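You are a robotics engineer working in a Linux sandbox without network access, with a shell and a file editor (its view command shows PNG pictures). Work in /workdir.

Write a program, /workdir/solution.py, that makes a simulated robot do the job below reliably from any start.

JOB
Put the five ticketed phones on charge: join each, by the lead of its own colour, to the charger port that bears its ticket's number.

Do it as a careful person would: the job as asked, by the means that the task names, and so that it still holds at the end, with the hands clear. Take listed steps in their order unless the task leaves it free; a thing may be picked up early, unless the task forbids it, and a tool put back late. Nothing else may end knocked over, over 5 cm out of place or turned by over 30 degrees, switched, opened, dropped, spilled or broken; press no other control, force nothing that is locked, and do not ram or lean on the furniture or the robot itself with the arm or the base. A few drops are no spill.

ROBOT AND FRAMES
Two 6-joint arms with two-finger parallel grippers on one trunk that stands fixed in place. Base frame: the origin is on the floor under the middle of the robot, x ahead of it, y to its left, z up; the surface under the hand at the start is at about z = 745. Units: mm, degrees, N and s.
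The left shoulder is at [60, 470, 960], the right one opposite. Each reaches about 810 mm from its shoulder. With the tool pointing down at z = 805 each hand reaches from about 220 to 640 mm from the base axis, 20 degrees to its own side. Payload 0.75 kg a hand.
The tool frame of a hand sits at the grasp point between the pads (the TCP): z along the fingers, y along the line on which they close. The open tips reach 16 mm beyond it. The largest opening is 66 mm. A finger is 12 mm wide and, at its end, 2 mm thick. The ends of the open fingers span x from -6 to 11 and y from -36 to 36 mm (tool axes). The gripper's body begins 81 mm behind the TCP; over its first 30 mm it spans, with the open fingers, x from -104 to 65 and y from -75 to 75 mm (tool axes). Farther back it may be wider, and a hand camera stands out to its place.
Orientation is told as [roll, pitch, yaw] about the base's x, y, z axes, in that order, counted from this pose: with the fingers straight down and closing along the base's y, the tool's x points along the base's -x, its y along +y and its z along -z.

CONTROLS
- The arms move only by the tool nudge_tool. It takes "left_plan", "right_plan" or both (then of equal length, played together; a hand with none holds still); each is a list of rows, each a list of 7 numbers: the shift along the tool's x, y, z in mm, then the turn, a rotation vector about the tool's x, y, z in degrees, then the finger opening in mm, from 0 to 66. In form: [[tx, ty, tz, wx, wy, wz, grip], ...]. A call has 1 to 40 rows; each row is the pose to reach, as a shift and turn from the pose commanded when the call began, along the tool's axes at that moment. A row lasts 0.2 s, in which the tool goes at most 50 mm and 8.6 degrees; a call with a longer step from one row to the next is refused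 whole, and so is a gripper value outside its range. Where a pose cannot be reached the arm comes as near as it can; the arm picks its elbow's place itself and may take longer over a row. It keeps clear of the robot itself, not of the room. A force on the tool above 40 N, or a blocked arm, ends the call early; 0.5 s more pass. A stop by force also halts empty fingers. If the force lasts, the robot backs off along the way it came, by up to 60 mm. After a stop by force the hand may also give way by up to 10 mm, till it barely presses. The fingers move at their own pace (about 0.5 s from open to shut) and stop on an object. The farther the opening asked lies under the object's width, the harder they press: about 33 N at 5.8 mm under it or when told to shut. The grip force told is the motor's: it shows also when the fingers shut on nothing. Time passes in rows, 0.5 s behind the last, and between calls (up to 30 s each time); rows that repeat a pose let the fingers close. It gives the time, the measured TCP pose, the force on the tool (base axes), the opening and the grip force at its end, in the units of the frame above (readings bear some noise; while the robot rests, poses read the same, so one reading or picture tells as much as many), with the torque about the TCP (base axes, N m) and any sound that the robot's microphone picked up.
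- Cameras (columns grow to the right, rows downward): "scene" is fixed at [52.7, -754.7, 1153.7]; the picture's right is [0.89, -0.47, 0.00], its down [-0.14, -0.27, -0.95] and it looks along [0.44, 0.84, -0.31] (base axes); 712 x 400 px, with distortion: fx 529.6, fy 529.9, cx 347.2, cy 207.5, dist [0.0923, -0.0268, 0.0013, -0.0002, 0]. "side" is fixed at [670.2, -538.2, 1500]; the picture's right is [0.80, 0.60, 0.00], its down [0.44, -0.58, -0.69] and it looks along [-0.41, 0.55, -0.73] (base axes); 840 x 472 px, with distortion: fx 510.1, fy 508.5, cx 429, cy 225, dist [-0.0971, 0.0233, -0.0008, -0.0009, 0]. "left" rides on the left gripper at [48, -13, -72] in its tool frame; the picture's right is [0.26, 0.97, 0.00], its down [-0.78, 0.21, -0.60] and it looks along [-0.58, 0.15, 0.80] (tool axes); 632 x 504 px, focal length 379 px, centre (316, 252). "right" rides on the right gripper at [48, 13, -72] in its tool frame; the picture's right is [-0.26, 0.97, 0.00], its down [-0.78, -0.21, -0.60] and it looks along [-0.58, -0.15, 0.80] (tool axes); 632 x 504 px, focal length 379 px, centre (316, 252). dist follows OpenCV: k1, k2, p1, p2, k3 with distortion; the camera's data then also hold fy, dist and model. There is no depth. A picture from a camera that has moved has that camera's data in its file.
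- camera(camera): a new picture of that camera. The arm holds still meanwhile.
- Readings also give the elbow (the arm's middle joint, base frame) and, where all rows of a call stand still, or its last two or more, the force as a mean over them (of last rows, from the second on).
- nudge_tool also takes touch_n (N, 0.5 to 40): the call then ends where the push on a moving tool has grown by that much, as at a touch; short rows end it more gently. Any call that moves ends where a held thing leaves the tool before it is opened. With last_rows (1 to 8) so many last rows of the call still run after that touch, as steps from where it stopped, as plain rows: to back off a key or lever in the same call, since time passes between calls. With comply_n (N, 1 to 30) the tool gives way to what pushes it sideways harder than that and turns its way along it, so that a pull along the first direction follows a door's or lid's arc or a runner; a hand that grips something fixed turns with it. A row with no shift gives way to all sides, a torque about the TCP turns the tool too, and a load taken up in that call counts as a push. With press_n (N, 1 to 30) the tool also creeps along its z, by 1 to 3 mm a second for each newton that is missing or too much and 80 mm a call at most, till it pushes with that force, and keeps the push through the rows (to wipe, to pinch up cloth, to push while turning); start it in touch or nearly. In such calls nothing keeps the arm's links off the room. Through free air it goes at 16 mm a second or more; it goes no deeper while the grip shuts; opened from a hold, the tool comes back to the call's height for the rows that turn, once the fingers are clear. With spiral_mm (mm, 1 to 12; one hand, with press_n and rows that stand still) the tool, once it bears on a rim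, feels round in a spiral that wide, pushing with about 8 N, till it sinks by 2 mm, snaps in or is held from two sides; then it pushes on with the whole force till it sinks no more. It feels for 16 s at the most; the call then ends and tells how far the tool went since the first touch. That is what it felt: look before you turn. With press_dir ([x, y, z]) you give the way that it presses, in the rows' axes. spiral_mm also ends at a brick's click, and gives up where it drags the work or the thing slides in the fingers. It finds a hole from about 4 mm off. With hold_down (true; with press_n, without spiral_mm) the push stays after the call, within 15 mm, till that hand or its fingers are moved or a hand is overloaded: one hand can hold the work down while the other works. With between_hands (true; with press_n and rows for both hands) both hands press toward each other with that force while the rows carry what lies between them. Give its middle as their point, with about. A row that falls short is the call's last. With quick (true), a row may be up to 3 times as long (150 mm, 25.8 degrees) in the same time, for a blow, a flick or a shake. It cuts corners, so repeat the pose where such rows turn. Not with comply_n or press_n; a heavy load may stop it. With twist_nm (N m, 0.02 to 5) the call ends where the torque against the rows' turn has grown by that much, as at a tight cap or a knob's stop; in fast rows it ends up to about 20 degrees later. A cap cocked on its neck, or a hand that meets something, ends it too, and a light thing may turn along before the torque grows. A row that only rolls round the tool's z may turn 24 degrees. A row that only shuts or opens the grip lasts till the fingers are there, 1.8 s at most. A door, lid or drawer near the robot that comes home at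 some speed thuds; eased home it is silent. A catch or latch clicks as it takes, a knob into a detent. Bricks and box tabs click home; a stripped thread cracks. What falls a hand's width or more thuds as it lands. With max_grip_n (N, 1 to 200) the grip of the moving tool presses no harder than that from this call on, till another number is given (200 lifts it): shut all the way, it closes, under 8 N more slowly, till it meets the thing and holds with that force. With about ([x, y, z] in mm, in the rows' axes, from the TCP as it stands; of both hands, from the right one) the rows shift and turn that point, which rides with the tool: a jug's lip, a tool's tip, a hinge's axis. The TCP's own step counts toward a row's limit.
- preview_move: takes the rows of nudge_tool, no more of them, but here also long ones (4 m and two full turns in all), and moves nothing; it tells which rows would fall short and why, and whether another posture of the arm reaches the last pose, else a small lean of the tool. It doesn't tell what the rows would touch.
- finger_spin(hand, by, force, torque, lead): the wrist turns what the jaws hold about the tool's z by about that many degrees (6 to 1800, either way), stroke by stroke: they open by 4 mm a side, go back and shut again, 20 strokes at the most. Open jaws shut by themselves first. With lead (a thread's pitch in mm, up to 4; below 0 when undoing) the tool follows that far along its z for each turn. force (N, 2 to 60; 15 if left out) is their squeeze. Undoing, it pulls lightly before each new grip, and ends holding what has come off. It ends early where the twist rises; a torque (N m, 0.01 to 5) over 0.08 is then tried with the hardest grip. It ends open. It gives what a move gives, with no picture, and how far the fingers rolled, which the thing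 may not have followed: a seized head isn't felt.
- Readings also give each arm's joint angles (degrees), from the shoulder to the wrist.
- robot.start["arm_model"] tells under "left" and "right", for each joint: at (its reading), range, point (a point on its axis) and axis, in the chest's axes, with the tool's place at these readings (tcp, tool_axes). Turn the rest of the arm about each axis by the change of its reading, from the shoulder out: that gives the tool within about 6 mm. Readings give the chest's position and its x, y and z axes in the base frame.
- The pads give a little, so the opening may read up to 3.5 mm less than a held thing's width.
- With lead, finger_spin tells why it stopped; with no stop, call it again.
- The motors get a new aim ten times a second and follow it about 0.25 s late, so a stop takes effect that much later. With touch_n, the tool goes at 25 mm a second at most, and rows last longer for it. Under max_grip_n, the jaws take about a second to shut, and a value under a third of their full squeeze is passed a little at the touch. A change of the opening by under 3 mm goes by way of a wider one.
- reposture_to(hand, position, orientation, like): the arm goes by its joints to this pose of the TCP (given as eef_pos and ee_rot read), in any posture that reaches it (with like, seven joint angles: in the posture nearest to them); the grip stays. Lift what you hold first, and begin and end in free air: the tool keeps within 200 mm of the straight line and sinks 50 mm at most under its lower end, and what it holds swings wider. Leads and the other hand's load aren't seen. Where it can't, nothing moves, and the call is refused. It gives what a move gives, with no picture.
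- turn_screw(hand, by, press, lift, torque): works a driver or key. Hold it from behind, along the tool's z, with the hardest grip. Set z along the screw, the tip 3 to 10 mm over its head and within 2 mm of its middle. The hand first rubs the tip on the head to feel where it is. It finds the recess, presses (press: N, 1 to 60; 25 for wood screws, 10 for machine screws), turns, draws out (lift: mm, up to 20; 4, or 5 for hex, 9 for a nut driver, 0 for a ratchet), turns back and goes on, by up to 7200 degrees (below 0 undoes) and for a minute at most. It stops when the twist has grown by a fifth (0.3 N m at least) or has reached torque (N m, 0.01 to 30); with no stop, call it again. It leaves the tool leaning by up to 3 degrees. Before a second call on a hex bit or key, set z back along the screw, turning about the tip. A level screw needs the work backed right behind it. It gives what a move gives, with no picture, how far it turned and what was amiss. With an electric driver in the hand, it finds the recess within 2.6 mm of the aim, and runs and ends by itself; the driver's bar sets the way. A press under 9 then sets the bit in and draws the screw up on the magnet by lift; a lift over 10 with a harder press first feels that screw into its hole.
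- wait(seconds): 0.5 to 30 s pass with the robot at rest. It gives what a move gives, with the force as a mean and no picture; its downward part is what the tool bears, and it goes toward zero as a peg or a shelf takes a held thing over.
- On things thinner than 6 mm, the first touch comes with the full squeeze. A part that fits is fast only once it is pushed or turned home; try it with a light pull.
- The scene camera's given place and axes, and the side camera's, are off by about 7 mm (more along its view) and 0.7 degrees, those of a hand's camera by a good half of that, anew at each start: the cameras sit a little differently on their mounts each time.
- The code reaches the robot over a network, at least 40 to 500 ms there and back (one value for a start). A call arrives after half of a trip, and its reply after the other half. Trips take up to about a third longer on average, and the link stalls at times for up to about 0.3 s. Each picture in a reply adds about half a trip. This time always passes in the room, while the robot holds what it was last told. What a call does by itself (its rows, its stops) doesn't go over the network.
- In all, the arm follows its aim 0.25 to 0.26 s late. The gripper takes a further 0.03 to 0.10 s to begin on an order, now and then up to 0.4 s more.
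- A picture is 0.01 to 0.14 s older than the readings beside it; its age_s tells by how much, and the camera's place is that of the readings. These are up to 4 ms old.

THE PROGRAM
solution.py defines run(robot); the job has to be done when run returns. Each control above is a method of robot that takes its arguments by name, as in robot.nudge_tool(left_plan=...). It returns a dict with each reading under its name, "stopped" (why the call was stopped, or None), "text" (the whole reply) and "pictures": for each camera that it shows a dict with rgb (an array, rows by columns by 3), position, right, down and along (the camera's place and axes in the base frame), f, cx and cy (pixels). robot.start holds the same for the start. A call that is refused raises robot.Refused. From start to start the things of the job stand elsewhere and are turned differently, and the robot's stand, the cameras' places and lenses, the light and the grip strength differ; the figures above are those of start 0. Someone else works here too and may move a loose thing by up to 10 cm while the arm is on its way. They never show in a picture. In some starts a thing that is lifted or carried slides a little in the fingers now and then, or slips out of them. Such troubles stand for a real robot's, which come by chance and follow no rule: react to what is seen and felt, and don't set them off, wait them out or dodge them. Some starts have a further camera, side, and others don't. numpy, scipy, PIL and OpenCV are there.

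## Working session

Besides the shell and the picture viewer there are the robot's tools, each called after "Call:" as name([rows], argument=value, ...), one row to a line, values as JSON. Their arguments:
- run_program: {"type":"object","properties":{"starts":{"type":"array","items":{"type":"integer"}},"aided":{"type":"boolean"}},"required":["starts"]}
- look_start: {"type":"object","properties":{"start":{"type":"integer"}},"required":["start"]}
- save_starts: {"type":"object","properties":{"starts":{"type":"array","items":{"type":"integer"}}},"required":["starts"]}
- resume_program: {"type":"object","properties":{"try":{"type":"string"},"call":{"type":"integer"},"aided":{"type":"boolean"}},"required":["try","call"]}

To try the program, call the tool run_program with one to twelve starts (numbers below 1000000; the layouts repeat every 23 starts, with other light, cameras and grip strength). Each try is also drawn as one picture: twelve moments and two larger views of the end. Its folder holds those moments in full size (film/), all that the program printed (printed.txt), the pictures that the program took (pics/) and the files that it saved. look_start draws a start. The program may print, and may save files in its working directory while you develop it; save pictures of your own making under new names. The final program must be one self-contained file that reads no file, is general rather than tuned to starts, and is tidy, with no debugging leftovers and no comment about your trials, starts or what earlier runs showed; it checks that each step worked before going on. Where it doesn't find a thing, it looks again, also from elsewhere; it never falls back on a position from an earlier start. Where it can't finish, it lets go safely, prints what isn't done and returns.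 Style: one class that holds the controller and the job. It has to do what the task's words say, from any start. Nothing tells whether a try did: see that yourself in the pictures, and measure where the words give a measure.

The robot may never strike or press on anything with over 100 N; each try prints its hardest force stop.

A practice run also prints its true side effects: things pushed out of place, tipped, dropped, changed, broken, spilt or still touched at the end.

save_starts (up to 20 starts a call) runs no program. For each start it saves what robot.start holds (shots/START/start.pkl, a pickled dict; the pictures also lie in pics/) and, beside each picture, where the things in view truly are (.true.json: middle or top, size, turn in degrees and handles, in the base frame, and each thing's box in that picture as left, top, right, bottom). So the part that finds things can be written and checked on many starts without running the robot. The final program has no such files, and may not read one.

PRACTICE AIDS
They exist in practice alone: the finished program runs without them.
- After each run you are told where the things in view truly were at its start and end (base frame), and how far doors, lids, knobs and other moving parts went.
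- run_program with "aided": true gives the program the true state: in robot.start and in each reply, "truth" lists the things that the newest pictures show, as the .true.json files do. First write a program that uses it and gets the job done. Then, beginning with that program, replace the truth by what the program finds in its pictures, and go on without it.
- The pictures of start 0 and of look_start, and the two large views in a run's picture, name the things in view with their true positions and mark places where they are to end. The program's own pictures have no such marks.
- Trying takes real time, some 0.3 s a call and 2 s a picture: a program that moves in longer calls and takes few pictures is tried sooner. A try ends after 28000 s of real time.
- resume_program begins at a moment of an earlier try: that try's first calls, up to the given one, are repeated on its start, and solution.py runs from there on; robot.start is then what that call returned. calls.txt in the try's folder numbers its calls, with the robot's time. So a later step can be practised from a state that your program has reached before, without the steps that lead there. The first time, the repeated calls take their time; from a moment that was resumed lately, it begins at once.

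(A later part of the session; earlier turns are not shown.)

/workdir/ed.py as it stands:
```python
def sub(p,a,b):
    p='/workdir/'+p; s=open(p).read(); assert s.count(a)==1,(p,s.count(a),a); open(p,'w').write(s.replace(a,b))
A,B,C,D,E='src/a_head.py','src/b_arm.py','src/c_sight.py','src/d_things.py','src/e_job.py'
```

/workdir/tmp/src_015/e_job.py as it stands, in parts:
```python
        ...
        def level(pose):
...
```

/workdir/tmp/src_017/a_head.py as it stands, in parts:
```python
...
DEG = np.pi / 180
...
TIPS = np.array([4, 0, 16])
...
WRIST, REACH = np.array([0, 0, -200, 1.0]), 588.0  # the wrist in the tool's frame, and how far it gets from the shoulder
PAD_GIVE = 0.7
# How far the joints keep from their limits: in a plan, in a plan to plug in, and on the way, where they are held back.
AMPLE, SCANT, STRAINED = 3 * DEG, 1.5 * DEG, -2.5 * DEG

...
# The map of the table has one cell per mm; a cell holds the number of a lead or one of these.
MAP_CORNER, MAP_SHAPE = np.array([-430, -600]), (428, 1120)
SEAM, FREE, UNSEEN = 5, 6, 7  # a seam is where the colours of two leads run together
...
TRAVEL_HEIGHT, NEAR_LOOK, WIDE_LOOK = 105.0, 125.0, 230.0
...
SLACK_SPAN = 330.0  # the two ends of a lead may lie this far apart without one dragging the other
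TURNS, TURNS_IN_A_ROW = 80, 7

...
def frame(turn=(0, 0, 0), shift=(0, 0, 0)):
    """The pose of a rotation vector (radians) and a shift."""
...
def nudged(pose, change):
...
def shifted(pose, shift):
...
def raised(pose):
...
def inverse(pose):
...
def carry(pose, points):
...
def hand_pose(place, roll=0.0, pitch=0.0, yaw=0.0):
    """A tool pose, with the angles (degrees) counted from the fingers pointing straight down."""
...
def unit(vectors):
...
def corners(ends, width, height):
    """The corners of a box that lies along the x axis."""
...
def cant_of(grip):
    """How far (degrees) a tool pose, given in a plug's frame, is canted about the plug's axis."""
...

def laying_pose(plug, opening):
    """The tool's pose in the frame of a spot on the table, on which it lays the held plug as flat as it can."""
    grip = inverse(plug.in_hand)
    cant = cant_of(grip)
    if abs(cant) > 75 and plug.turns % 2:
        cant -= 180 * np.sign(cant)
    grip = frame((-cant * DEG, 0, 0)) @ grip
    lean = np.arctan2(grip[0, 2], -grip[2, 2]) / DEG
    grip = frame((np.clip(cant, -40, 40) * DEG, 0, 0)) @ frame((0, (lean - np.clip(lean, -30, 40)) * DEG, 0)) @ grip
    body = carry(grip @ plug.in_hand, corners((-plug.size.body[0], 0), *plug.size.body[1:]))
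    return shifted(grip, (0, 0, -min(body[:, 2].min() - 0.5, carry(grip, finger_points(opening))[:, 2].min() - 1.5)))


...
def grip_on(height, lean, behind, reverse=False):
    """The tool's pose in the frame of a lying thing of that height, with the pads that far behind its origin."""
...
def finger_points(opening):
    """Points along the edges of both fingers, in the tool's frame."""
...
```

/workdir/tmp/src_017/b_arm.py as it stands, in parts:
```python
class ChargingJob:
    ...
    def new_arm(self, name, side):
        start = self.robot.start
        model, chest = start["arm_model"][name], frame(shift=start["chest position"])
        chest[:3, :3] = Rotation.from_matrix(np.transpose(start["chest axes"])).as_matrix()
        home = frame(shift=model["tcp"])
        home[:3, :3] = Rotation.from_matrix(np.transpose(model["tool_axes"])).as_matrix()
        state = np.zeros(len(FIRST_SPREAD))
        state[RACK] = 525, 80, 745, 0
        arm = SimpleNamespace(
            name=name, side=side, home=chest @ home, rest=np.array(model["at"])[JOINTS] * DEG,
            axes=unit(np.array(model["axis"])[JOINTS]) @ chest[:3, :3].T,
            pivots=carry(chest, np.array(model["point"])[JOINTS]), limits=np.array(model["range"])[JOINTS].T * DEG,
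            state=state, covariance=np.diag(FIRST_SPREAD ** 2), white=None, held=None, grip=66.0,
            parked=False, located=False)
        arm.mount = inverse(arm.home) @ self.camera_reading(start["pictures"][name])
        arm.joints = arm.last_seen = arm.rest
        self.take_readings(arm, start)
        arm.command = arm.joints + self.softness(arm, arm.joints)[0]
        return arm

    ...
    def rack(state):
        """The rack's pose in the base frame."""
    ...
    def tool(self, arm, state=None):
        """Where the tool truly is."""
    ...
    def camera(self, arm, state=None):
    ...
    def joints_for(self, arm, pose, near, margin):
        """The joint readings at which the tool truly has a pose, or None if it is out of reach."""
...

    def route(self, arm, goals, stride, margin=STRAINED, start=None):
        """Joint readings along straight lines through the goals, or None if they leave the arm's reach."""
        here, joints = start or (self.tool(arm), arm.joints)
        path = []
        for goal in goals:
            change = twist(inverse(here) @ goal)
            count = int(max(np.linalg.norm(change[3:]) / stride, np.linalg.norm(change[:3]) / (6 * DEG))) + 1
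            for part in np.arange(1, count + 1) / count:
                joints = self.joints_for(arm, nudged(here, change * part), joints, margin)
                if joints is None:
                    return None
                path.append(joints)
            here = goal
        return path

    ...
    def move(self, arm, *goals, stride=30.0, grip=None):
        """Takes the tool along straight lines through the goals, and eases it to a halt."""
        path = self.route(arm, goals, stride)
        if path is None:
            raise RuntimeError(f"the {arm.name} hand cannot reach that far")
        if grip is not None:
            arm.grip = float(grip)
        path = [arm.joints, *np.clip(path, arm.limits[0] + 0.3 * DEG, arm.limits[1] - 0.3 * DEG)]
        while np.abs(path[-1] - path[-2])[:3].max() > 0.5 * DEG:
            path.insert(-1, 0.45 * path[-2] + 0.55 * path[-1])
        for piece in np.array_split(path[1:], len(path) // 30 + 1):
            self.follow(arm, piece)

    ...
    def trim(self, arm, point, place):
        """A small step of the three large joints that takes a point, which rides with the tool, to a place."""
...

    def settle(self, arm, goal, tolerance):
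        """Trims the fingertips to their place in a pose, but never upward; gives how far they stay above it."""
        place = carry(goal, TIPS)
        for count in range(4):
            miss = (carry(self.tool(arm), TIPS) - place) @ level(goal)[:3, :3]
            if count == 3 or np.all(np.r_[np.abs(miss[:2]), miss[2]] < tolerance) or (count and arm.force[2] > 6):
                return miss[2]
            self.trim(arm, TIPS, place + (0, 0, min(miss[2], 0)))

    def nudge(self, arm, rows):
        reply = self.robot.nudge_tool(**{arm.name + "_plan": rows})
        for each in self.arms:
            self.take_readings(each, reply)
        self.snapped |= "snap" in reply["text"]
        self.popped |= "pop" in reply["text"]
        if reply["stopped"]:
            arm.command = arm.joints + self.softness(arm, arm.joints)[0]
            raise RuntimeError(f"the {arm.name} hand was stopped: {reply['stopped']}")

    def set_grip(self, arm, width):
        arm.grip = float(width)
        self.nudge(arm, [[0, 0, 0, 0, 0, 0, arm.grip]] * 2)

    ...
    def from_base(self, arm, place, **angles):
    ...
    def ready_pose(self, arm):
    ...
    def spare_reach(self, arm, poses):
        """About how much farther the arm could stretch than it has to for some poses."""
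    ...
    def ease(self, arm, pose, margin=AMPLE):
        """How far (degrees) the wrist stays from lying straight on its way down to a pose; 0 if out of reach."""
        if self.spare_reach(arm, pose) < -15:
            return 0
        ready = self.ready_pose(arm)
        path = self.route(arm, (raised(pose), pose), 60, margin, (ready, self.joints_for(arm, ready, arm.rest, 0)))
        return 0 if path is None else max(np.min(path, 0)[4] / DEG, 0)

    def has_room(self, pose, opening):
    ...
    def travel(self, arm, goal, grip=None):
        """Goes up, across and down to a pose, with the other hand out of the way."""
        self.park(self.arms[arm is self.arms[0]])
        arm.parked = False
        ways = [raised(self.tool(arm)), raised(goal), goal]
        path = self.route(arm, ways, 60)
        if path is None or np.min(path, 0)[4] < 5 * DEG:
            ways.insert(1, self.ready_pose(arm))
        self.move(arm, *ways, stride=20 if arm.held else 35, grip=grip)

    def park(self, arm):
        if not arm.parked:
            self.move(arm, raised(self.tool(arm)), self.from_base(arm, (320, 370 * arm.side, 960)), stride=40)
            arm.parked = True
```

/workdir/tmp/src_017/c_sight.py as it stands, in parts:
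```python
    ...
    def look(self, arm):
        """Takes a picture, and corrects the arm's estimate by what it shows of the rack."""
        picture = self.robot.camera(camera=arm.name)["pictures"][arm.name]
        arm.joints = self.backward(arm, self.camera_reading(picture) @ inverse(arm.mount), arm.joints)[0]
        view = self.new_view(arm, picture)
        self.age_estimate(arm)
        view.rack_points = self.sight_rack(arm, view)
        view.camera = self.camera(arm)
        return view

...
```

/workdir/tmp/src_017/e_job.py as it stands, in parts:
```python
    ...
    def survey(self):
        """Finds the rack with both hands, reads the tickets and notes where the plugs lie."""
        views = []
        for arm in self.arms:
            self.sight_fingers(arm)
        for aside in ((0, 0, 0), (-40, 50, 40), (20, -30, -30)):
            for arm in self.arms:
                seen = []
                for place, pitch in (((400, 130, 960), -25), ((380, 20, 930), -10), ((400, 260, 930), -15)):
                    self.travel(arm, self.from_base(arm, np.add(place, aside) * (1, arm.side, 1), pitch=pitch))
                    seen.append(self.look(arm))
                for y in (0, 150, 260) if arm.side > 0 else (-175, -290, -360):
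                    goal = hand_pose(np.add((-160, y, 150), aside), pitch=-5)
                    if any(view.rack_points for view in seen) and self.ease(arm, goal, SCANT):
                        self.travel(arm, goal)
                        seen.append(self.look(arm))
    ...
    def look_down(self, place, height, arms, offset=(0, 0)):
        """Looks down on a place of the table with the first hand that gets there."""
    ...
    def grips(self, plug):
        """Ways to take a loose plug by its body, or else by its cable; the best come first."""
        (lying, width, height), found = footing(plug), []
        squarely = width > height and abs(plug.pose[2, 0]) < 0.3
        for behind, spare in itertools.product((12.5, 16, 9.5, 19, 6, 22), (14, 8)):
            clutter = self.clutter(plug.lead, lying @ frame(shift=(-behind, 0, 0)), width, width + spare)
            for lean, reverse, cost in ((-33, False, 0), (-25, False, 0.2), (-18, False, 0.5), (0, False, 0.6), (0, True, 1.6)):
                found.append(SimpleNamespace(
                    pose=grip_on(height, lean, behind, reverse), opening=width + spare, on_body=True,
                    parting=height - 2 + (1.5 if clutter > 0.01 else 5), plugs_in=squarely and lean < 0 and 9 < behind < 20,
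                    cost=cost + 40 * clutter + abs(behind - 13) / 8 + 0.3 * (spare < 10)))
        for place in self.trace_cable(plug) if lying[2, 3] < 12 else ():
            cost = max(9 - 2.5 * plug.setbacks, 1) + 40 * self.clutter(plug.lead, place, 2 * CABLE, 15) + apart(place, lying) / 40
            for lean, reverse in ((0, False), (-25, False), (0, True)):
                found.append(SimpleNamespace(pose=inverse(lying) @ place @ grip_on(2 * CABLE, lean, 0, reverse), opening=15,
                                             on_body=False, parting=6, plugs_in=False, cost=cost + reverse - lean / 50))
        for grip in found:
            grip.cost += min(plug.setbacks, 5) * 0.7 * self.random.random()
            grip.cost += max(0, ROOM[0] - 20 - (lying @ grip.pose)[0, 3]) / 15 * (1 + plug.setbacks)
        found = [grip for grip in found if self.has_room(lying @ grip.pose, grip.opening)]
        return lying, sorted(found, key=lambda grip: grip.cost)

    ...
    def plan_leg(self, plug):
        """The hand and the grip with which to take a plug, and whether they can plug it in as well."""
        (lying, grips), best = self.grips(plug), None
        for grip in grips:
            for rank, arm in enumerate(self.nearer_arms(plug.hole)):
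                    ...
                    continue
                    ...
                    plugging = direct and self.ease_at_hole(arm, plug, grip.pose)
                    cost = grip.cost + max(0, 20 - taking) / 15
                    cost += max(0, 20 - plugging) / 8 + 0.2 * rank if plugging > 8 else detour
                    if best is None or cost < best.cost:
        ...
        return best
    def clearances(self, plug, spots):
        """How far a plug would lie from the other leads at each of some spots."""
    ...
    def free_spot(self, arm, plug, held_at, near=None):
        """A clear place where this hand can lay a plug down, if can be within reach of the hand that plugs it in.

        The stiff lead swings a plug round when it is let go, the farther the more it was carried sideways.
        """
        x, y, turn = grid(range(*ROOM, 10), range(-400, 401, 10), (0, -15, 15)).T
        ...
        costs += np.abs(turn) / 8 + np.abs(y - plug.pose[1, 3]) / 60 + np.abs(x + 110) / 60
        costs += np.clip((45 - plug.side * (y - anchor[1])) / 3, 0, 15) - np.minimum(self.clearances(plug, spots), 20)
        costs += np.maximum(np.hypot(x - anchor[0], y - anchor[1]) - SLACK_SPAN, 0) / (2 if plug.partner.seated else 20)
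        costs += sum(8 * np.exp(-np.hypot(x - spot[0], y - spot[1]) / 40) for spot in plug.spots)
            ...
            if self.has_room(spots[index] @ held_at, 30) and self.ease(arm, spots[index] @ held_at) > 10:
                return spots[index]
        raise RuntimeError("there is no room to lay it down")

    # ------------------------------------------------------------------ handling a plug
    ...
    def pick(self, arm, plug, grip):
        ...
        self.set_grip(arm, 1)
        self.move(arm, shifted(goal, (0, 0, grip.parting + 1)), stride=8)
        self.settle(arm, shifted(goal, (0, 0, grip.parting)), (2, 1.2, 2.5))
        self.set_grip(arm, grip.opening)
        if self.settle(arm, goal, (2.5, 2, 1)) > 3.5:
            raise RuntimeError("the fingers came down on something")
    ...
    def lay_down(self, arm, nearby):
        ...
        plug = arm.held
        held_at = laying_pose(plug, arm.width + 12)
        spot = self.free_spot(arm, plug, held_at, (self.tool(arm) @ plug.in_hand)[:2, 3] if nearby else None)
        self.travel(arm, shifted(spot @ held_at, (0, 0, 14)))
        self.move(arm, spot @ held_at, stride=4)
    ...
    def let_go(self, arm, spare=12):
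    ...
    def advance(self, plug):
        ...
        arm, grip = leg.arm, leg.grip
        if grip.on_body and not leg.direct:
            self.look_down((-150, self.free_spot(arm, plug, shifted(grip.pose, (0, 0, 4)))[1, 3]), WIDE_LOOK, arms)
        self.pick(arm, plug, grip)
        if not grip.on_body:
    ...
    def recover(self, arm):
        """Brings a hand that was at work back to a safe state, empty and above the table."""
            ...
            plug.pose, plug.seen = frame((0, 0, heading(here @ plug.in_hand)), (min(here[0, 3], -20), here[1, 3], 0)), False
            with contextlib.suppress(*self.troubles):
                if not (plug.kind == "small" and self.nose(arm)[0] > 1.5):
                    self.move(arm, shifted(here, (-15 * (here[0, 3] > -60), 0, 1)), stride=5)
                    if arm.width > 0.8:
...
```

View /workdir/tmp/m.png

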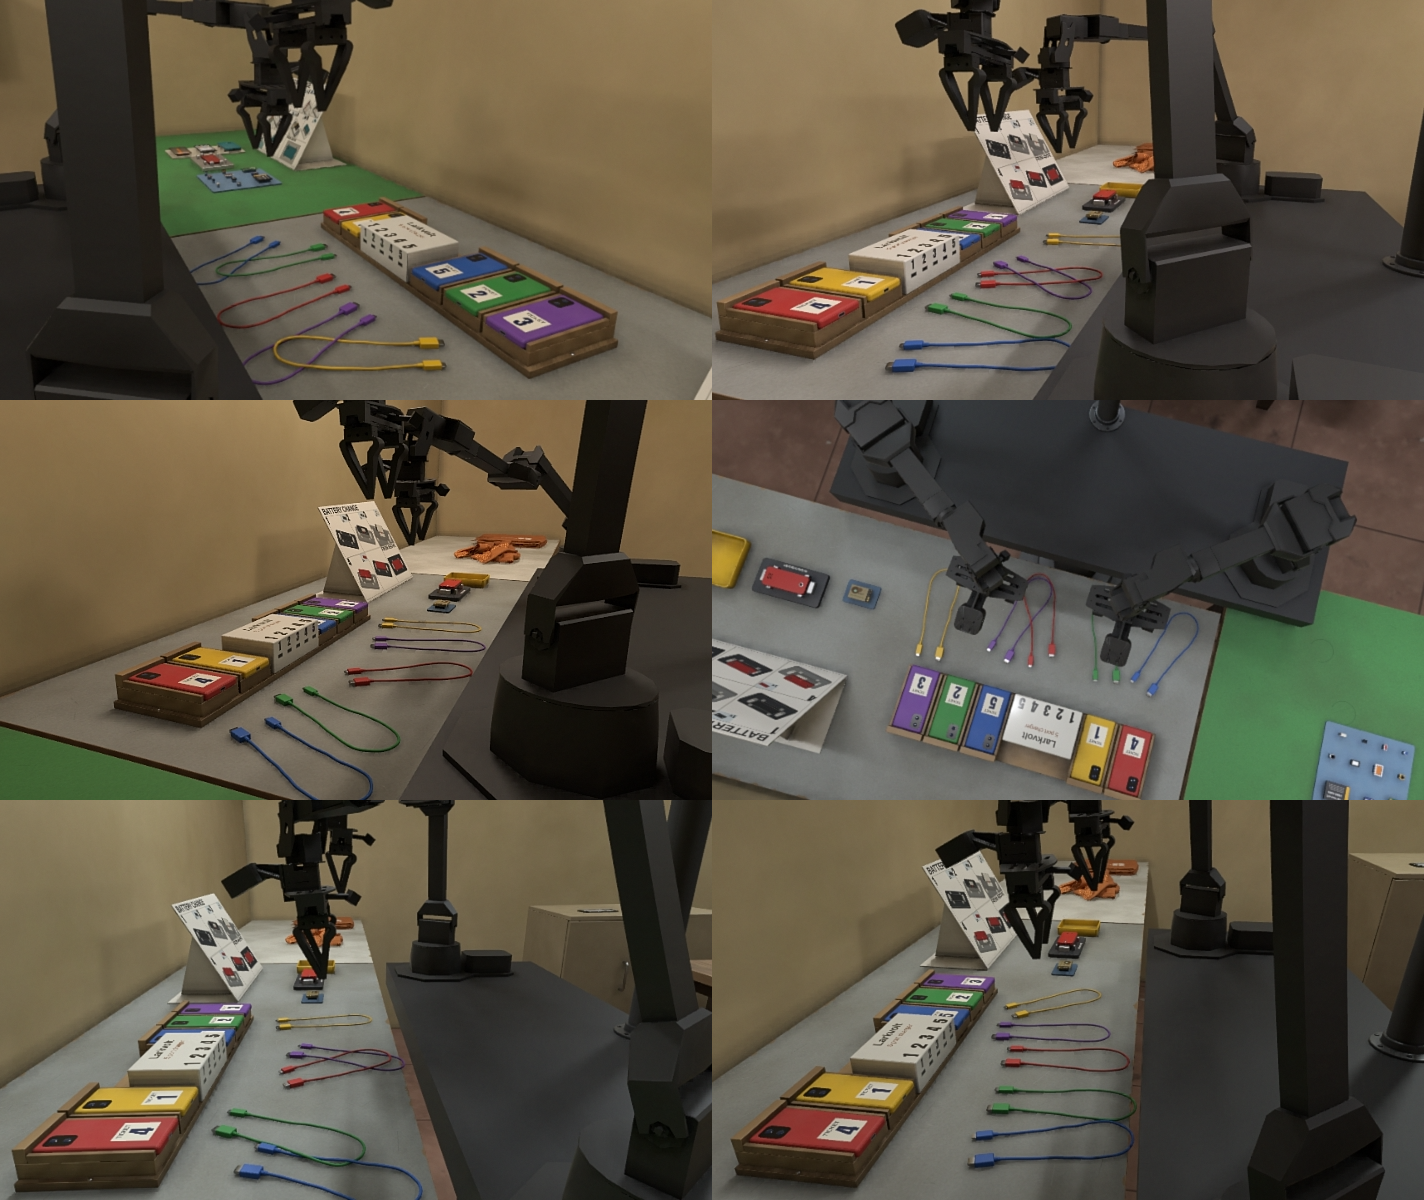

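```bash
cd /workdir && python - <<'E'
from ed import *
# ---- reach
sub(A,'''# How far the joints keep from their limits: in a plan, in a plan to plug in, and on the way, where they are held back.
AMPLE, SCANT, STRAINED = 3 * DEG, 1.5 * DEG, -2.5 * DEG''','''ELBOW, WRIST_BEND, LEAST_BEND = 2, 4, 25 * DEG  # two of the joints, and how far the elbow stays bent
# How far the joints keep from their limits: in a plan, in a plan to plug in, and on the way.
AMPLE, SCANT, BARE = 3 * DEG, 1.5 * DEG, 0.3 * DEG''')
sub(A,"MAP_CORNER, MAP_SHAPE = np.array([-430, -600]), (428, 1120)","MAP_CORNER, MAP_SHAPE = np.array([-430, -470]), (428, 940)")
sub(A,"TURNS, TURNS_IN_A_ROW = 80, 7","TURNS, TURNS_IN_A_ROW = 80, 10")
sub(B,'''        arm.mount = inverse(arm.home) @''','''        arm.limits[0, ELBOW] = LEAST_BEND
        arm.mount = inverse(arm.home) @''')
sub(B,'''    def route(self, arm, goals, stride, margin=STRAINED, start=None):
        """Joint readings along straight lines through the goals, or None if they leave the arm's reach."""
        here, joints = start or (self.tool(arm), arm.joints)
        path = []
''','''    def route(self, arm, goals, stride, margin=BARE, leeway=40, start=None):
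        """Joint readings along straight lines through the goals, or None if they leave the arm's reach.

        Where a line lies just out of reach, it is drawn in toward the shoulder, by the leeway at the most.
        """
        here, joints = start or (self.tool(arm), arm.joints)
        path, shoulder = [], carry(inverse(self.rack(arm.state)), arm.pivots[1])
''')
sub(B,'''                joints = self.joints_for(arm, nudged(here, change * part), joints, margin)
                if joints is None:
''','''                pose = nudged(here, change * part)
                inward = unit((shoulder - (pose @ WRIST)[:3]) * (1, 1, 0))
                tries = (self.joints_for(arm, shifted(pose, inward * way), joints, margin) for way in range(0, leeway + 1, 2))
                joints = next((each for each in tries if each is not None), None)
                if joints is None:
''')
sub(B,'''        path = [arm.joints, *np.clip(path, arm.limits[0] + 0.3 * DEG, arm.limits[1] - 0.3 * DEG)]
        while''','''        self.glide(arm, path)

    def glide(self, arm, path):
        """Runs through joint readings, and eases to a halt."""
        path = [arm.joints, *path]
        while''')
sub(B,'''"""Takes the tool along straight lines through the goals, and eases it to a halt."""''','''"""Takes the tool along straight lines through the goals."""''')
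sub(B,'''    def settle(self, arm, goal, tolerance):
        """Trims the fingertips to their place in a pose, but never upward; gives how far they stay above it."""
        place = carry(goal, TIPS)
        for count in range(4):
            miss = (carry(self.tool(arm), TIPS) - place) @ level(goal)[:3, :3]
            if count == 3 or np.all(np.r_[np.abs(miss[:2]), miss[2]] < tolerance) or (count and arm.force[2] > 6):
                return miss[2]
            self.trim(arm, TIPS, place + (0, 0, min(miss[2], 0)))
''','''    def settle(self, arm, goal, tolerance):
        """Trims the fingertips to their place in a pose; gives how far they stay above it.

        The tolerance tells how far they may lie off: along, across, above and below.
        """
        place = carry(goal, TIPS)
        for count in range(4):
            along, across, up = (carry(self.tool(arm), TIPS) - place) @ level(goal)[:3, :3]
            if count == 3 or np.all(np.less((abs(along), abs(across), up, -up), tolerance)) or (count and arm.force[2] > 6):
                break
            self.trim(arm, TIPS, place + (0, 0, up if -tolerance[3] < up < 0 else 0))
        if max(abs(along), abs(across)) > 7:
            raise RuntimeError(f"the {arm.name} hand did not get to its place")
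        return up
''')
sub(B,'''        self.snapped |= "snap" in reply["text"]
        self.popped |= "pop" in reply["text"]
        if reply["stopped"]:''','''        self.listen(reply)
        if reply["stopped"]:''')
sub(B,'''    def set_grip(self, arm, width):''','''    def listen(self, reply):
        self.snapped |= "snap" in reply["text"]
        self.popped |= "pop" in reply["text"]

    def set_grip(self, arm, width):''')
sub(C,'''        picture = self.robot.camera(camera=arm.name)["pictures"][arm.name]
''','''        reply = self.robot.camera(camera=arm.name)
        self.listen(reply)
        picture = reply["pictures"][arm.name]
''')
sub(B,'''        path = self.route(arm, (raised(pose), pose), 60, margin, (ready, self.joints_for(arm, ready, arm.rest, 0)))
        return 0 if path is None else max(np.min(path, 0)[4] / DEG, 0)
''','''        path = self.route(arm, (raised(pose), pose), 60, margin, 0, (ready, self.joints_for(arm, ready, arm.rest, 0)))
        return 0 if path is None else max(np.min(path, 0)[WRIST_BEND] / DEG, 0)
''')
sub(B,'''        ways = [raised(self.tool(arm)), raised(goal), goal]
        path = self.route(arm, ways, 60)
        if path is None or np.min(path, 0)[4] < 5 * DEG:
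            ways.insert(1, self.ready_pose(arm))
        self.move(arm, *ways, stride=20 if arm.held else 35, grip=grip)

    def park(self, arm):
        if not arm.parked:
            self.move(arm, raised(self.tool(arm)), self.from_base(arm, (320, 370 * arm.side, 960)), stride=40)
            arm.parked = True
''','''        here, there = raised(self.tool(arm)), raised(goal)
        halfway = hand_pose((here + there)[:3, 3] / 2, yaw=-30 * arm.side)
        for detour, bend in (([], 5), ([halfway], 2), ([self.ready_pose(arm)], 0)):
            path = self.route(arm, (here, *detour, there, goal), 60)
            if path is not None and np.min(path, 0)[WRIST_BEND] > bend * DEG:
                break
        self.move(arm, here, *detour, there, goal, stride=20 if arm.held else 35, grip=grip)

    def park(self, arm):
        """Lifts a hand and takes it aside by its joints, which works from any posture."""
        if not arm.parked:
            up = self.route(arm, [raised(self.tool(arm))], 40) or [arm.joints - (0, 10 * DEG, 0, 0, 0, 0)]
            aside = self.joints_for(arm, self.from_base(arm, (320, 370 * arm.side, 960)), arm.rest, 0)
            count = int(np.max(np.abs(aside - up[-1]) / DEG / (3, 3, 4, 5, 5, 5))) + 2
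            self.glide(arm, [*up[:-1], *np.linspace(up[-1], aside, count)])
            arm.parked = True
''')
# ---- parting
sub(D,"parting=height - 2 + (1.5 if clutter > 0.01 else 5), plugs_in=","parting=height + (2 if clutter > 0.01 and not plug.setbacks % 2 else 7 + 6 * bool(plug.spots)),\n                    plugs_in=")
sub(D,"on_body=False, parting=6,","on_body=False, parting=8,")
sub(D,'''(0, 0, grip.parting + 1)), stride=8)
        self.settle(arm, shifted(goal, (0, 0, grip.parting)), (2, 1.2, 2.5))''','''(0, 0, grip.parting + 3)), stride=8)
        self.settle(arm, shifted(goal, (0, 0, grip.parting)), (2, 1.2, 3.5, 1.5))''') if False else None
E
grep -n "def " src/d_things.py | head -5; grep -n "def " src/e_job.py | head -3
```

```text
5:    def patch(view, middle, half, shape):
12:    def read_tickets(self, views):
14:        def clearest(middle, half, shape):
44:    def tint(view, lead, strictness=2):
50:    def chart(self, view):
4:    def survey(self):
35:    def nearer_arms(self, y):
39:    def look_down(self, place, height, arms, offset=(0, 0)):Traceback (most recent call last):
  File "<stdin>", line 109, in <module>
  File "/workdir/ed.py", line 2, in sub
    p='/workdir/'+p; s=open(p).read(); assert s.count(a)==1,(p,s.count(a),a); open(p,'w').write(s.replace(a,b))
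                                              ^^^^^^^^^^^^^
AssertionError: ('/workdir/src/d_things.py', 0, 'parting=height - 2 + (1.5 if clutter > 0.01 else 5), plugs_in=')
```

```bash
cd /workdir && python - <<'E'
from ed import *
sub(E,'''                    pose=grip_on(height, lean, behind, reverse), opening=width + spare, on_body=True,
                    parting=height - 2 + (1.5 if clutter > 0.01 else 5), plugs_in=squarely and lean < 0 and 9 < behind < 20,
''','''                    pose=grip_on(height, lean, behind, reverse), opening=width + spare, on_body=True,
                    parting=height + headroom, plugs_in=squarely and lean < 0 and 9 < behind < 20,
''')
sub(E,'''width, width + spare)
            for lean, reverse, cost''','''width, width + spare)
            headroom = 2 if clutter > 0.01 and not plug.setbacks % 2 else 7 + 4 * bool(plug.spots)
            for lean, reverse, cost''')
sub(E,"on_body=False, parting=6,","on_body=False, parting=8,")
sub(E,'''(0, 0, grip.parting + 1)), stride=8)
        self.settle(arm, shifted(goal, (0, 0, grip.parting)), (2, 1.2, 2.5))''','''(0, 0, grip.parting + 3)), stride=8)
        self.settle(arm, shifted(goal, (0, 0, grip.parting)), (2, 1.2, 2.5, 1.5))''')
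sub(E,"self.settle(arm, goal, (2.5, 2, 1)) > 3.5","self.settle(arm, goal, (2.5, 2, 1, np.inf)) > 3.5")
# near-stretch picks
sub(E,'''                    cost = grip.cost + max(0, 20 - taking) / 15
''','''                    cost = grip.cost + max(0, 20 - taking) / 15 + max(0, 12 - self.spare_reach(arm, lying @ grip.pose)) / 6
''')
# laying
sub(A,'''def laying_pose(plug, opening):
    """The tool's pose in the frame of a spot on the table, on which it lays the held plug as flat as it can."""
    grip = inverse(plug.in_hand)
    cant = cant_of(grip)
    if abs(cant) > 75 and plug.turns % 2:
        cant -= 180 * np.sign(cant)
    grip = frame((-cant * DEG, 0, 0)) @ grip
    lean = np.arctan2(grip[0, 2], -grip[2, 2]) / DEG
    grip = frame((np.clip(cant, -40, 40) * DEG, 0, 0)) @ frame((0, (lean - np.clip(lean, -30, 40)) * DEG, 0)) @ grip
    body = carry(grip @ plug.in_hand, corners((-plug.size.body[0], 0), *plug.size.body[1:]))
    return shifted(grip, (0, 0, -min(body[:, 2].min() - 0.5, carry(grip, finger_points(opening))[:, 2].min() - 1.5)))
''','''def laying_poses(plug, opening):
    """Tool poses, in the frame of a spot on the table, in which a held plug is laid down; the flattest come first."""
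    cant = cant_of(inverse(plug.in_hand))
    upright = frame((-cant * DEG, 0, 0)) @ inverse(plug.in_hand)
    lean = np.arctan2(upright[0, 2], -upright[2, 2]) / DEG
    upright = frame((0, (lean - np.clip(lean, -30, 40)) * DEG, 0)) @ upright
    cants = [np.clip(cant, -most, most) for most in (40, 20, 0)]
    if abs(cant) > 75:
        cants.insert(plug.turns % 2, -cants[0])
    for cant in cants:
        grip = frame((cant * DEG, 0, 0)) @ upright
        body = carry(grip @ plug.in_hand, corners((-plug.size.body[0], 0), *plug.size.body[1:]))
        yield shifted(grip, (0, 0, -min(body[:, 2].min() - 0.5, carry(grip, finger_points(opening))[:, 2].min() - 1.5)))
''')
sub(E,'''                return spots[index]
        raise RuntimeError("there is no room to lay it down")
''','''                return spots[index]
        return None
''')
sub(E,'''        held_at = laying_pose(plug, arm.width + 12)
        spot = self.free_spot(arm, plug, held_at, (self.tool(arm) @ plug.in_hand)[:2, 3] if nearby else None)
''','''        for held_at in laying_poses(plug, arm.width + 12):
            spot = self.free_spot(arm, plug, held_at, (self.tool(arm) @ plug.in_hand)[:2, 3] if nearby else None)
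            if spot is not None:
                break
        else:
            raise RuntimeError("there is no room to lay it down")
''')
sub(E,'''        if grip.on_body and not leg.direct:
            self.look_down((-150, self.free_spot(arm, plug, shifted(grip.pose, (0, 0, 4)))[1, 3]), WIDE_LOOK, arms)
''','''        spot = self.free_spot(arm, plug, shifted(grip.pose, (0, 0, 4))) if grip.on_body and not leg.direct else None
        if spot is not None:
            self.look_down((-150, spot[1, 3]), WIDE_LOOK, arms)
''')
sub(E,'''"""A clear place where this hand can lay a plug down, if can be within reach of the hand that plugs it in.

        The stiff lead swings a plug round when it is let go, the farther the more it was carried sideways.
        """''','''"""A clear place where this hand can lay a plug down, best within reach of the hand that plugs it in; or None.

        The stiff lead swings a plug round when it is let go, the farther the more it was carried sideways, and
        rolls it over if it is laid close to the lead's other end or beyond it.
        """''')
sub(E,'''        costs += np.clip((45 - plug.side * (y - anchor[1])) / 3, 0, 15) - np.minimum(self.clearances(plug, spots), 20)
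''','''        if plug.side * (plug.pose[1, 3] - anchor[1]) > 0:
            costs += np.clip((115 - plug.side * (y - anchor[1])) / 5, 0, 15)
        costs += np.maximum(150 - np.hypot(*(carry(plug.pose, (-150, 0, 0))[:2] - np.c_[x, y]).T), 0) / 12
        costs -= np.minimum(self.clearances(plug, spots), 20)
''')
sub(E,'''            with contextlib.suppress(*self.troubles):
                self.let_go(arm, 8)
''','''            with contextlib.suppress(*self.troubles):
                self.let_go(arm, 8)
''')
sub(E,'''            for arm in self.arms:
                self.recover(arm)
''','''            for arm in self.arms:
                self.recover(arm)
                with contextlib.suppress(*self.troubles):
                    self.park(arm)
''')
E
cat k4.py; python k4.py 017 | cut -c1-200
```

```text
import re,glob,sys
for f in sorted(glob.glob(f'runs/{sys.argv[1]}_start*/notes.txt'),key=lambda f:int(re.search(r'start(\d+)',f)[1])):
    L=open(f).read().split('\n'); seated=set(); pend={}; print('==',f.split('/')[1]); cur=None; count={}
    for l in L:
        if l.startswith('CK') and 'ADVANCE' in l: cur=l.split('ADVANCE ')[1]; ck=l.split()[1]
        if l.startswith(' found'):
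            frm=re.search(r'\[(.*?)\] \[(.*?)\]',l); 
            if cur in pend:
                p=pend.pop(cur); t=re.search(r'TRUE.*',l)
                print('  ',p,'->',t and t[0][5:])
            here=[float(x) for x in frm[1].split()][:2]+[float(frm[2].split()[2])]
        if l.startswith(' spot'): spot=re.sub(r'\s+',' ',l[6:].split('cpu')[0])
        if l.startswith(' leg'): leg=l.split()[1][0]+' '+l.split()[2]+(' CABLE' if 'CABLE' in l else ''); spot=None; gripped=False
        if l.startswith(' grip 0'): spot=None; gripped=True
        if l.startswith('TRIED'):
            if 'True' in l: seated.add(cur)
            elif spot and gripped:
                k,c=cur.split(); other=('large ' if k=='small' else 'small ')+c; count[cur]=count.get(cur,0)+1
                pend[cur]=f"{ck} {cur} #{count[cur]} {'SEATED' if other in seated else 'loose'} {leg} {[round(x) for x in here]} to {spot}"
            gripped=False
== 017_start0
   64 small red #1 SEATED r relay [-88, -34, 15] to [-115. 50. 0.] [ 0. 0. 39.]  -> [-113.3   53.6    5. ] yaw 49.0 tilt 86 z[ 0. 10.]
   124 small green #1 loose l relay [-50, 100, -3] to [-145. -50. 0.] [ 0. 0. -46.1]  -> [-153.1  -49.7    4. ] yaw -84.0 tilt 88 z[0. 9.]
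   146 small green #2 loose r direct [-152, -49, -84] to [-205. -50. 0.] [ 0. 0. -60.]  -> [-205.5  -57.6    4. ] yaw 260.0 tilt 89 z[0. 8.]
   255 large yellow #1 loose r relay [-57, -247, -26] to [-205. 10. 0.] [ 0. 0. 47.3]  -> [-204.4   17.3    7. ] yaw 79.0 tilt 75 z[-2. 15.]
   317 small yellow #1 SEATED r relay [-115, -252, -68] to [-175. -80. 0.] [ 0. 0. -19.2]  -> [-128.6 -136.4    4. ] yaw -16.0 tilt 90 z[0. 8.]
   335 small yellow #2 SEATED r relay [-128, -137, -17] to [-225. -40. 0.] [ 0. 0. 11.4]  -> [-170.3 -117.1    4. ] yaw -7.0 tilt 90 z[0. 8.]
   355 small yellow #3 SEATED r relay [-170, -117, -7] to [-215. -40. 0.] [ 0. 0. 13.9]  -> [-163.3  -99.5    4. ] yaw 3.0 tilt 90 z[0. 8.]
   384 small yellow #4 SEATED r relay [-164, -99, 3] to [-125. 140. 0.] [ 0. 0. 60.]  -> [-150.7  128.6   10. ] yaw 131.0 tilt 64 z[-3. 23.]
   417 small yellow #5 SEATED l relay [-142, 132, 70] to [-195. 140. 0.] [ 0. 0. 45.]  -> [-164.5  116.     7. ] yaw -13.0 tilt 98 z[ 0. 14.]
   442 small yellow #6 SEATED l relay [-180, 120, 166] to [-95. 280. 0.] [ 0. 0. 60.]  -> [-106.9  248.3    7. ] yaw 264.0 tilt 64 z[-3. 18.]
   657 large blue #1 SEATED l relay [-158, 260, 77] to [-215. 120. 0.] [ 0. 0. 37.2]  -> [-253.   230.4    4. ] yaw 97.0 tilt 90 z[0. 9.]
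   676 large blue #2 SEATED l relay [-253, 231, 97] to [-185. 10. 0.] [ 0. 0. 34.3]  -> [-186.3    7.6    7. ] yaw 25.0 tilt 72 z[-3. 17.]
== 017_start1
   100 small green #1 loose l relay [-61, 42, -6] to [-165. -150. 0.] [ 0. 0. -60.]  -> [-167.3 -149.9    4. ] yaw -65.0 tilt 89 z[0. 8.]
   228 large yellow #1 loose r relay [-94, -294, 18] to [-125. 20. 0.] [ 0. 0. 60.]  -> [-126.9   20.4    4. ] yaw 61.0 tilt 90 z[0. 9.]
   289 small yellow #1 SEATED r relay [-99, -304, -75] to [-115. -220. 0.] [ 0. 0. -51.3]  -> [-117.2 -221.3    4. ] yaw -57.0 tilt 90 z[0. 8.]
   390 small purple #1 SEATED l relay [-251, -89, -123] to [-175. -180. 0.] [ 0. 0. -60.]  -> [-186.2 -166.7    4. ] yaw 269.0 tilt 90 z[0. 8.]
   420 small purple #2 SEATED r direct [-185, -166, -91] to [-225. -140. 0.] [ 0. 0. -60.]  -> [-232.8 -142.6    4. ] yaw 258.0 tilt 90 z[0. 8.]
   458 small blue #1 loose l relay [-88, 209, 22] to [-175. -180. 0.] [ 0. 0. -60.]  -> [-177.7 -178.5    4. ] yaw -75.0 tilt 90 z[0. 8.]
== 017_start2
   139 small green #1 loose l relay [-86, 95, 14] to [-55. 70. 0.] [0. 0. 8.8]  -> [-71.3  90.2   4. ] yaw 8.0 tilt 90 z[0. 8.]
   160 small green #2 loose l relay [-72, 90, 8] to [-175. -70. 0.] [ 0. 0. -38.1]  -> [-172.3  -73.6    4. ] yaw -40.0 tilt 90 z[0. 8.]
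   260 large yellow #1 loose r relay [-33, -299, 5] to [-175. -10. 0.] [ 0. 0. 60.]  -> [-174.6   -9.3    4. ] yaw 66.0 tilt 90 z[0. 9.]
   322 small yellow #1 SEATED r relay [-65, -286, -63] to [-115. -80. 0.] [ 0. 0. -6.]  -> [-115.3  -81.1    4. ] yaw -7.0 tilt 88 z[0. 9.]
   419 large purple #1 SEATED r relay [-72, -131, -8] to [-135. -40. 0.] [ 0. 0. 18.1]  -> [-129.8    4.3    4. ] yaw 60.0 tilt 90 z[0. 9.]
   478 small blue #1 loose l relay [-110, 185, -20] to [-195. -90. 0.] [ 0. 0. -60.]  -> [-197.9  -90.7    4. ] yaw -62.0 tilt 90 z[0. 8.]
== 017_start3
   26 small blue #1 loose l relay [-49, 192, 29] to [-185. -110. 0.] [ 0. 0. -57.2]  -> [-189.4 -114.4    7. ] yaw -73.0 tilt 90 z[ 0. 15.]
   46 small blue #2 loose r direct [-188, -114, -73] to [-215. -230. 0.] [ 0. 0. -45.]  -> [-196.2 -238.6    5. ] yaw -78.0 tilt 95 z[ 0. 11.]
   108 small blue #3 loose r relay [-196, -240, 59] to [-85. -90. 0.] [0. 0. 9.2]  -> [-94.6 -96.4   4. ] yaw 238.0 tilt 90 z[0. 8.]
   502 large yellow #1 loose r relay [-108, -236, 12] to [-145. 40. 0.] [ 0. 0. 60.]  -> [-141.6   38.2    4. ] yaw 59.0 tilt 90 z[0. 9.]
   570 small yellow #1 SEATED r relay [-101, -289, -63] to [-175. -210. 0.] [ 0. 0. -42.7]  -> [-180.2 -214.6    4. ] yaw -78.0 tilt 90 z[0. 8.]
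== 017_start4
   64 small red #1 SEATED r relay [-108, -47, 40] to [-115. 70. 0.] [ 0. 0. 60.]  -> [-113.9   70.7    5. ] yaw 62.0 tilt 85 z[-1. 10.]
   119 small green #1 loose l relay [-48, 99, -17] to [-185. -90. 0.] [ 0. 0. -75.]  -> [-187.2  -91.6    4. ] yaw -78.0 tilt 90 z[0. 8.]
   220 large yellow #1 loose r relay [-73, -288, 11] to [-165. 70. 0.] [ 0. 0. 60.]  -> [-165.3   68.6    5. ] yaw 64.0 tilt 86 z[-1. 11.]
   283 small yellow #1 SEATED r relay [-86, -295, -68] to [-225. -60. 0.] [ 0. 0. -2.]  -> [-223.9  -79.7    4. ] yaw -62.0 tilt 90 z[0. 8.]
   475 large blue #1 loose l relay [-100, 251, 45] to [-125. -70. 0.] [ 0. 0. -45.9]  -> [-126.3  -72.     5. ] yaw -56.0 tilt 86 z[-1. 11.]
== 017_start5
   26 small green #1 loose l relay [-35, 7, 2] to [ -85. -130. 0.] [ 0. 0. -23.1]  -> [ -84.3 -132.1    4. ] yaw -28.0 tilt 90 z[0. 8.]
   127 large yellow #1 loose r relay [-52, -317, 35] to [-125. 30. 0.] [ 0. 0. 60.]  -> [-125.    28.5    5. ] yaw 62.0 tilt 89 z[ 0. 10.]
   189 small yellow #1 SEATED r relay [-58, -300, -66] to [-145. 10. 0.] [ 0. 0. 24.]  -> [-152.    22.4    9. ] yaw 133.0 tilt 66 z[-3. 21.]
   232 small yellow #2 SEATED l relay [-153, 56, 138] to [-115. 170. 0.] [ 0. 0. 60.]  -> [-137.2  129.     8. ] yaw 145.0 tilt 61 z[-3. 19.]
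   253 small yellow #3 SEATED l relay [-136, 128, 150] to [-195. 20. 0.] [ 0. 0. 45.]  -> [-203.7   12.1    7. ] yaw 245.0 tilt 89 z[ 0. 15.]
   274 small yellow #4 SEATED l relay [-196, 29, 68] to [-225. 20. 0.] [ 0. 0. 45.]  -> [-145.7  -14.9    4. ] yaw 44.0 tilt 90 z[0. 9.]
   473 large purple #1 SEATED r relay [-28, -176, 1] to [-195. -50. 0.] [ 0. 0. 36.5]  -> [-197.2  -40.7    4. ] yaw 78.0 tilt 90 z[0. 9.]
   492 large purple #2 SEATED l direct [-196, -41, 77] to [-215. -60. 0.] [ 0. 0. 60.]  -> [-219.4  -57.7    4. ] yaw 79.0 tilt 90 z[0. 9.]
   532 small blue #1 loose l relay [-100, 206, -5] to [-175. -110. 0.] [ 0. 0. -60.]  -> [-174.9 -110.7    4. ] yaw -62.0 tilt 90 z[0. 8.]
   674 large purple #3 SEATED l relay [-219, -58, 79] to [-85. 20. 0.] [ 0. 0. 60.]  -> [-91.6  19.7   6. ] yaw 66.0 tilt 82 z[-1. 12.]
== 017_start6
   26 small blue #1 loose l relay [-66, 240, -30] to [-185. -90. 0.] [ 0. 0. -45.]  -> [-185.8  -91.7    4. ] yaw -61.0 tilt 88 z[0. 9.]
   244 large purple #1 SEATED r relay [-64, -177, -3] to [-135. -10. 0.] [ 0. 0. 43.9]  -> [-135.3  -11.7    5. ] yaw 48.0 tilt 89 z[ 0. 10.]
   426 large yellow #1 loose r relay CABLE [-29, -322, -51] to [-115. -300. 0.] [ 0. 0. -44.4]  -> [-102.2 -316.5    5. ] yaw -63.0 tilt 90 z[0. 9.]
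   446 large yellow #2 loose r relay [-102, -316, -63] to [-175. -20. 0.] [ 0. 0. 21.3]  -> [-175.9  -25.5   13. ] yaw -17.0 tilt 105 z[ 0. 26.]
   470 large yellow #3 loose l relay [-178, -16, 54] to [-95. -90. 0.] [ 0. 0. 44.6]  -> [-103.2  -98.9    9. ] yaw 193.0 tilt 90 z[ 0. 19.]
   538 small yellow #1 loose r relay [-99, -311, -53] to [-145. 10. 0.] [ 0. 0. 38.]  -> [-152.7    9.5    5. ] yaw 75.0 tilt 82 z[-1. 11.]
   515 large yellow #4 loose r relay [-96, -78, 37] to [-225. -50. 0.] [ 0. 0. 44.4]  -> [-161.4  -19.5    8. ] yaw 139.0 tilt 80 z[ 0. 16.]
   593 large yellow #5 SEATED l relay [-159, -20, 139] to [-115. 180. 0.] [ 0. 0. 60.]  -> [-137.4  128.    10. ] yaw 180.0 tilt 75 z[-2. 23.]
   615 large yellow #6 SEATED l relay [-128, 136, 91] to [-145. 170. 0.] [ 0. 0. 60.]  -> [-147.3   96.8   10. ] yaw -38.0 tilt 90 z[ 0. 19.]
   639 large yellow #7 SEATED l direct [-146, 94, -40] to [-185. 170. 0.] [ 0. 0. -18.3]  -> [-186.9  110.4    9. ] yaw -33.0 tilt 83 z[-1. 19.]
   671 large yellow #8 SEATED l direct [-196, 108, -26] to [-95. 10. 0.] [ 0. 0. -14.7]  -> [-81.   10.7  10. ] yaw 34.0 tilt 67 z[-3. 23.]
== 017_start7
   111 small green #1 loose l relay [-39, 125, -3] to [-145. -60. 0.] [ 0. 0. -56.8]  -> [-153.3  -59.7    4. ] yaw 268.0 tilt 90 z[0. 8.]
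   131 small green #2 loose r relay [-153, -60, -92] to [-105. -200. 0.] [ 0. 0. -60.]  -> [-105.8 -201.7    4. ] yaw -61.0 tilt 87 z[0. 9.]
   228 large yellow #1 loose r relay [-56, -266, -4] to [-175. 0. 0.] [ 0. 0. 60.]  -> [-176.9   -1.6    4. ] yaw 61.0 tilt 90 z[0. 9.]
   291 small yellow #1 SEATED r relay [-76, -290, -70] to [-105. -50. 0.] [ 0. 0. -1.7]  -> [-106.3  -50.3    4. ] yaw -2.0 tilt 88 z[0. 9.]
   350 large purple #1 loose r relay [-36, -78, 8] to [-205. -40. 0.] [ 0. 0. 18.3]  -> [-193.8   -5.5    9. ] yaw 32.0 tilt 90 z[ 0. 18.]
   379 large purple #2 loose l direct [-194, -5, 32] to [-225. 50. 0.] [ 0. 0. 32.7]  -> [-227.6   56.7    9. ] yaw 66.0 tilt 90 z[ 0. 18.]
   517 small blue #1 loose l relay [-42, 242, 28] to [-195. -80. 0.] [ 0. 0. -60.]  -> [-197.9  -81.5    4. ] yaw -76.0 tilt 90 z[0. 8.]
   455 large purple #3 loose l direct [-211, 55, 67] to [-165. 10. 0.] [ 0. 0. 60.]  -> [-159.4   16.3    9. ] yaw 39.0 tilt 90 z[ 0. 18.]
   627 large purple #4 SEATED l direct [-157, 18, 41] to [-125. -10. 0.] [ 0. 0. 15.6]  -> [-127.1    0.     8. ] yaw 21.0 tilt 90 z[ 0. 15.]
   645 large purple #5 SEATED l direct [-127, 1, 24] to [-175. -40. 0.] [ 0. 0. 11.8]  -> [-184.2    7.2    7. ] yaw 47.0 tilt 90 z[ 0. 14.]
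== 017_start8
   188 large yellow #1 loose r relay [-145, -268, 39] to [-175. -10. 0.] [ 0. 0. 60.]  -> [-176.8  -11.7    4. ] yaw 60.0 tilt 90 z[0. 9.]
   249 small yellow #1 SEATED r relay [-120, -295, -76] to [-115. -90. 0.] [ 0. 0. -18.]  -> [-116.9  -95.3    4. ] yaw -22.0 tilt 87 z[0. 9.]
   304 large purple #1 loose r relay [-140, -126, 28] to [-175. -10. 0.] [ 0. 0. 60.]  -> [-176.6  -11.8    4. ] yaw 59.0 tilt 90 z[0. 9.]
   412 small blue #1 loose l relay [-50, 210, 30] to [-185. -70. 0.] [ 0. 0. -50.8]  -> [-187.6  -71.6    4. ] yaw -60.0 tilt 90 z[0. 8.]
   435 small blue #2 loose r direct [-186, -71, -60] to [-225. -80. 0.] [ 0. 0. -60.]  -> [-229.   -85.2    4. ] yaw -70.0 tilt 90 z[0. 8.]
== 017_start9
   193 small green #1 loose l relay [-52, 78, 0] to [-155. -100. 0.] [ 0. 0. -51.4]  -> [-162.8  -94.7    4. ] yaw 265.0 tilt 90 z[0. 8.]
   283 small blue #1 loose l relay [-124, 182, -4] to [-205. -100. 0.] [ 0. 0. -60.]  -> [-205.6 -100.6    4. ] yaw -60.0 tilt 90 z[0. 8.]
   394 large yellow #1 loose r relay [-38, -272, 12] to [-185. -20. 0.] [ 0. 0. 60.]  -> [-182.9  -22.6    4. ] yaw 61.0 tilt 90 z[0. 9.]
   454 small yellow #1 SEATED r relay [-52, -303, -59] to [-175. -10. 0.] [ 0. 0. 22.8]  -> [-178.9   -4.9    7. ] yaw 54.0 tilt 90 z[ 0. 14.]
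   487 small yellow #2 SEATED l direct [-168, -13, 44] to [-225. -10. 0.] [ 0. 0. 43.9]  -> [-227.7  -12.5    6. ] yaw 75.0 tilt 90 z[ 0. 11.]
   668 small yellow #3 SEATED l relay [-134, 70, 38] to [-215. -130. 0.] [ 0. 0. -15.6]  -> [-235.6 -166.3    7. ] yaw 139.0 tilt 90 z[ 0. 15.]
   588 small green #2 SEATED r relay CABLE [-125, -81, -82] to [-185. -110. 0.] [ 0. 0. -60.]  -> [-105.9  -72.2    4. ] yaw -69.0 tilt 90 z[0. 8.]
   739 small green #3 SEATED r relay [-106, -72, -70] to [ -95. -110. 0.] [ 0. 0. -75.]  -> [ -92.9 -107.5    8. ] yaw -76.0 tilt 92 z[ 3. 12.]
   768 small green #4 SEATED r relay [-92, -107, -76] to [ -85. -220. 0.] [ 0. 0. -60.]  -> [-111.3  -90.6    4. ] yaw -79.0 tilt 90 z[0. 8.]
   789 small green #5 SEATED r relay [-111, -89, -79] to [ -95. -220. 0.] [ 0. 0. -60.]  -> [ -93.7 -223.5    5. ] yaw -75.0 tilt 83 z[-1. 11.]
== 017_start10
   258 small green #1 loose l relay [-72, 98, -24] to [-45. 70. 0.] [ 0. 0. -50.6]  -> [-41.1  74.6   4. ] yaw -38.0 tilt 90 z[0. 8.]
   279 small green #2 loose l relay [-41, 74, -38] to [-185. -190. 0.] [ 0. 0. -60.]  -> [-193.1 -173.2    5. ] yaw 249.0 tilt 87 z[0. 9.]
   300 small green #3 loose r relay [-193, -172, -114] to [-155. -240. 0.] [ 0. 0. -60.]  -> [-158.2 -237.7    4. ] yaw -85.0 tilt 90 z[0. 8.]
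   413 large yellow #1 loose r relay [-51, -304, 14] to [-115. 0. 0.] [ 0. 0. 60.]  -> [-115.9   -0.6    5. ] yaw 61.0 tilt 84 z[-1. 11.]
   490 small yellow #1 SEATED r relay [-35, -291, -60] to [-155. -220. 0.] [ 0. 0. -39.7]  -> [-144.  -244.2    5. ] yaw -70.0 tilt 84 z[-1. 10.]
== 017_start11
   138 large purple #1 SEATED r relay [-40, -146, 13] to [-175. -30. 0.] [ 0. 0. 45.9]  -> [-181.2  -26.7    4. ] yaw 78.0 tilt 90 z[0. 9.]
   157 large purple #2 SEATED l direct [-180, -26, 78] to [-125. -10. 0.] [ 0. 0. 60.]  -> [-128.8  -14.2    4. ] yaw 68.0 tilt 90 z[0. 9.]
```

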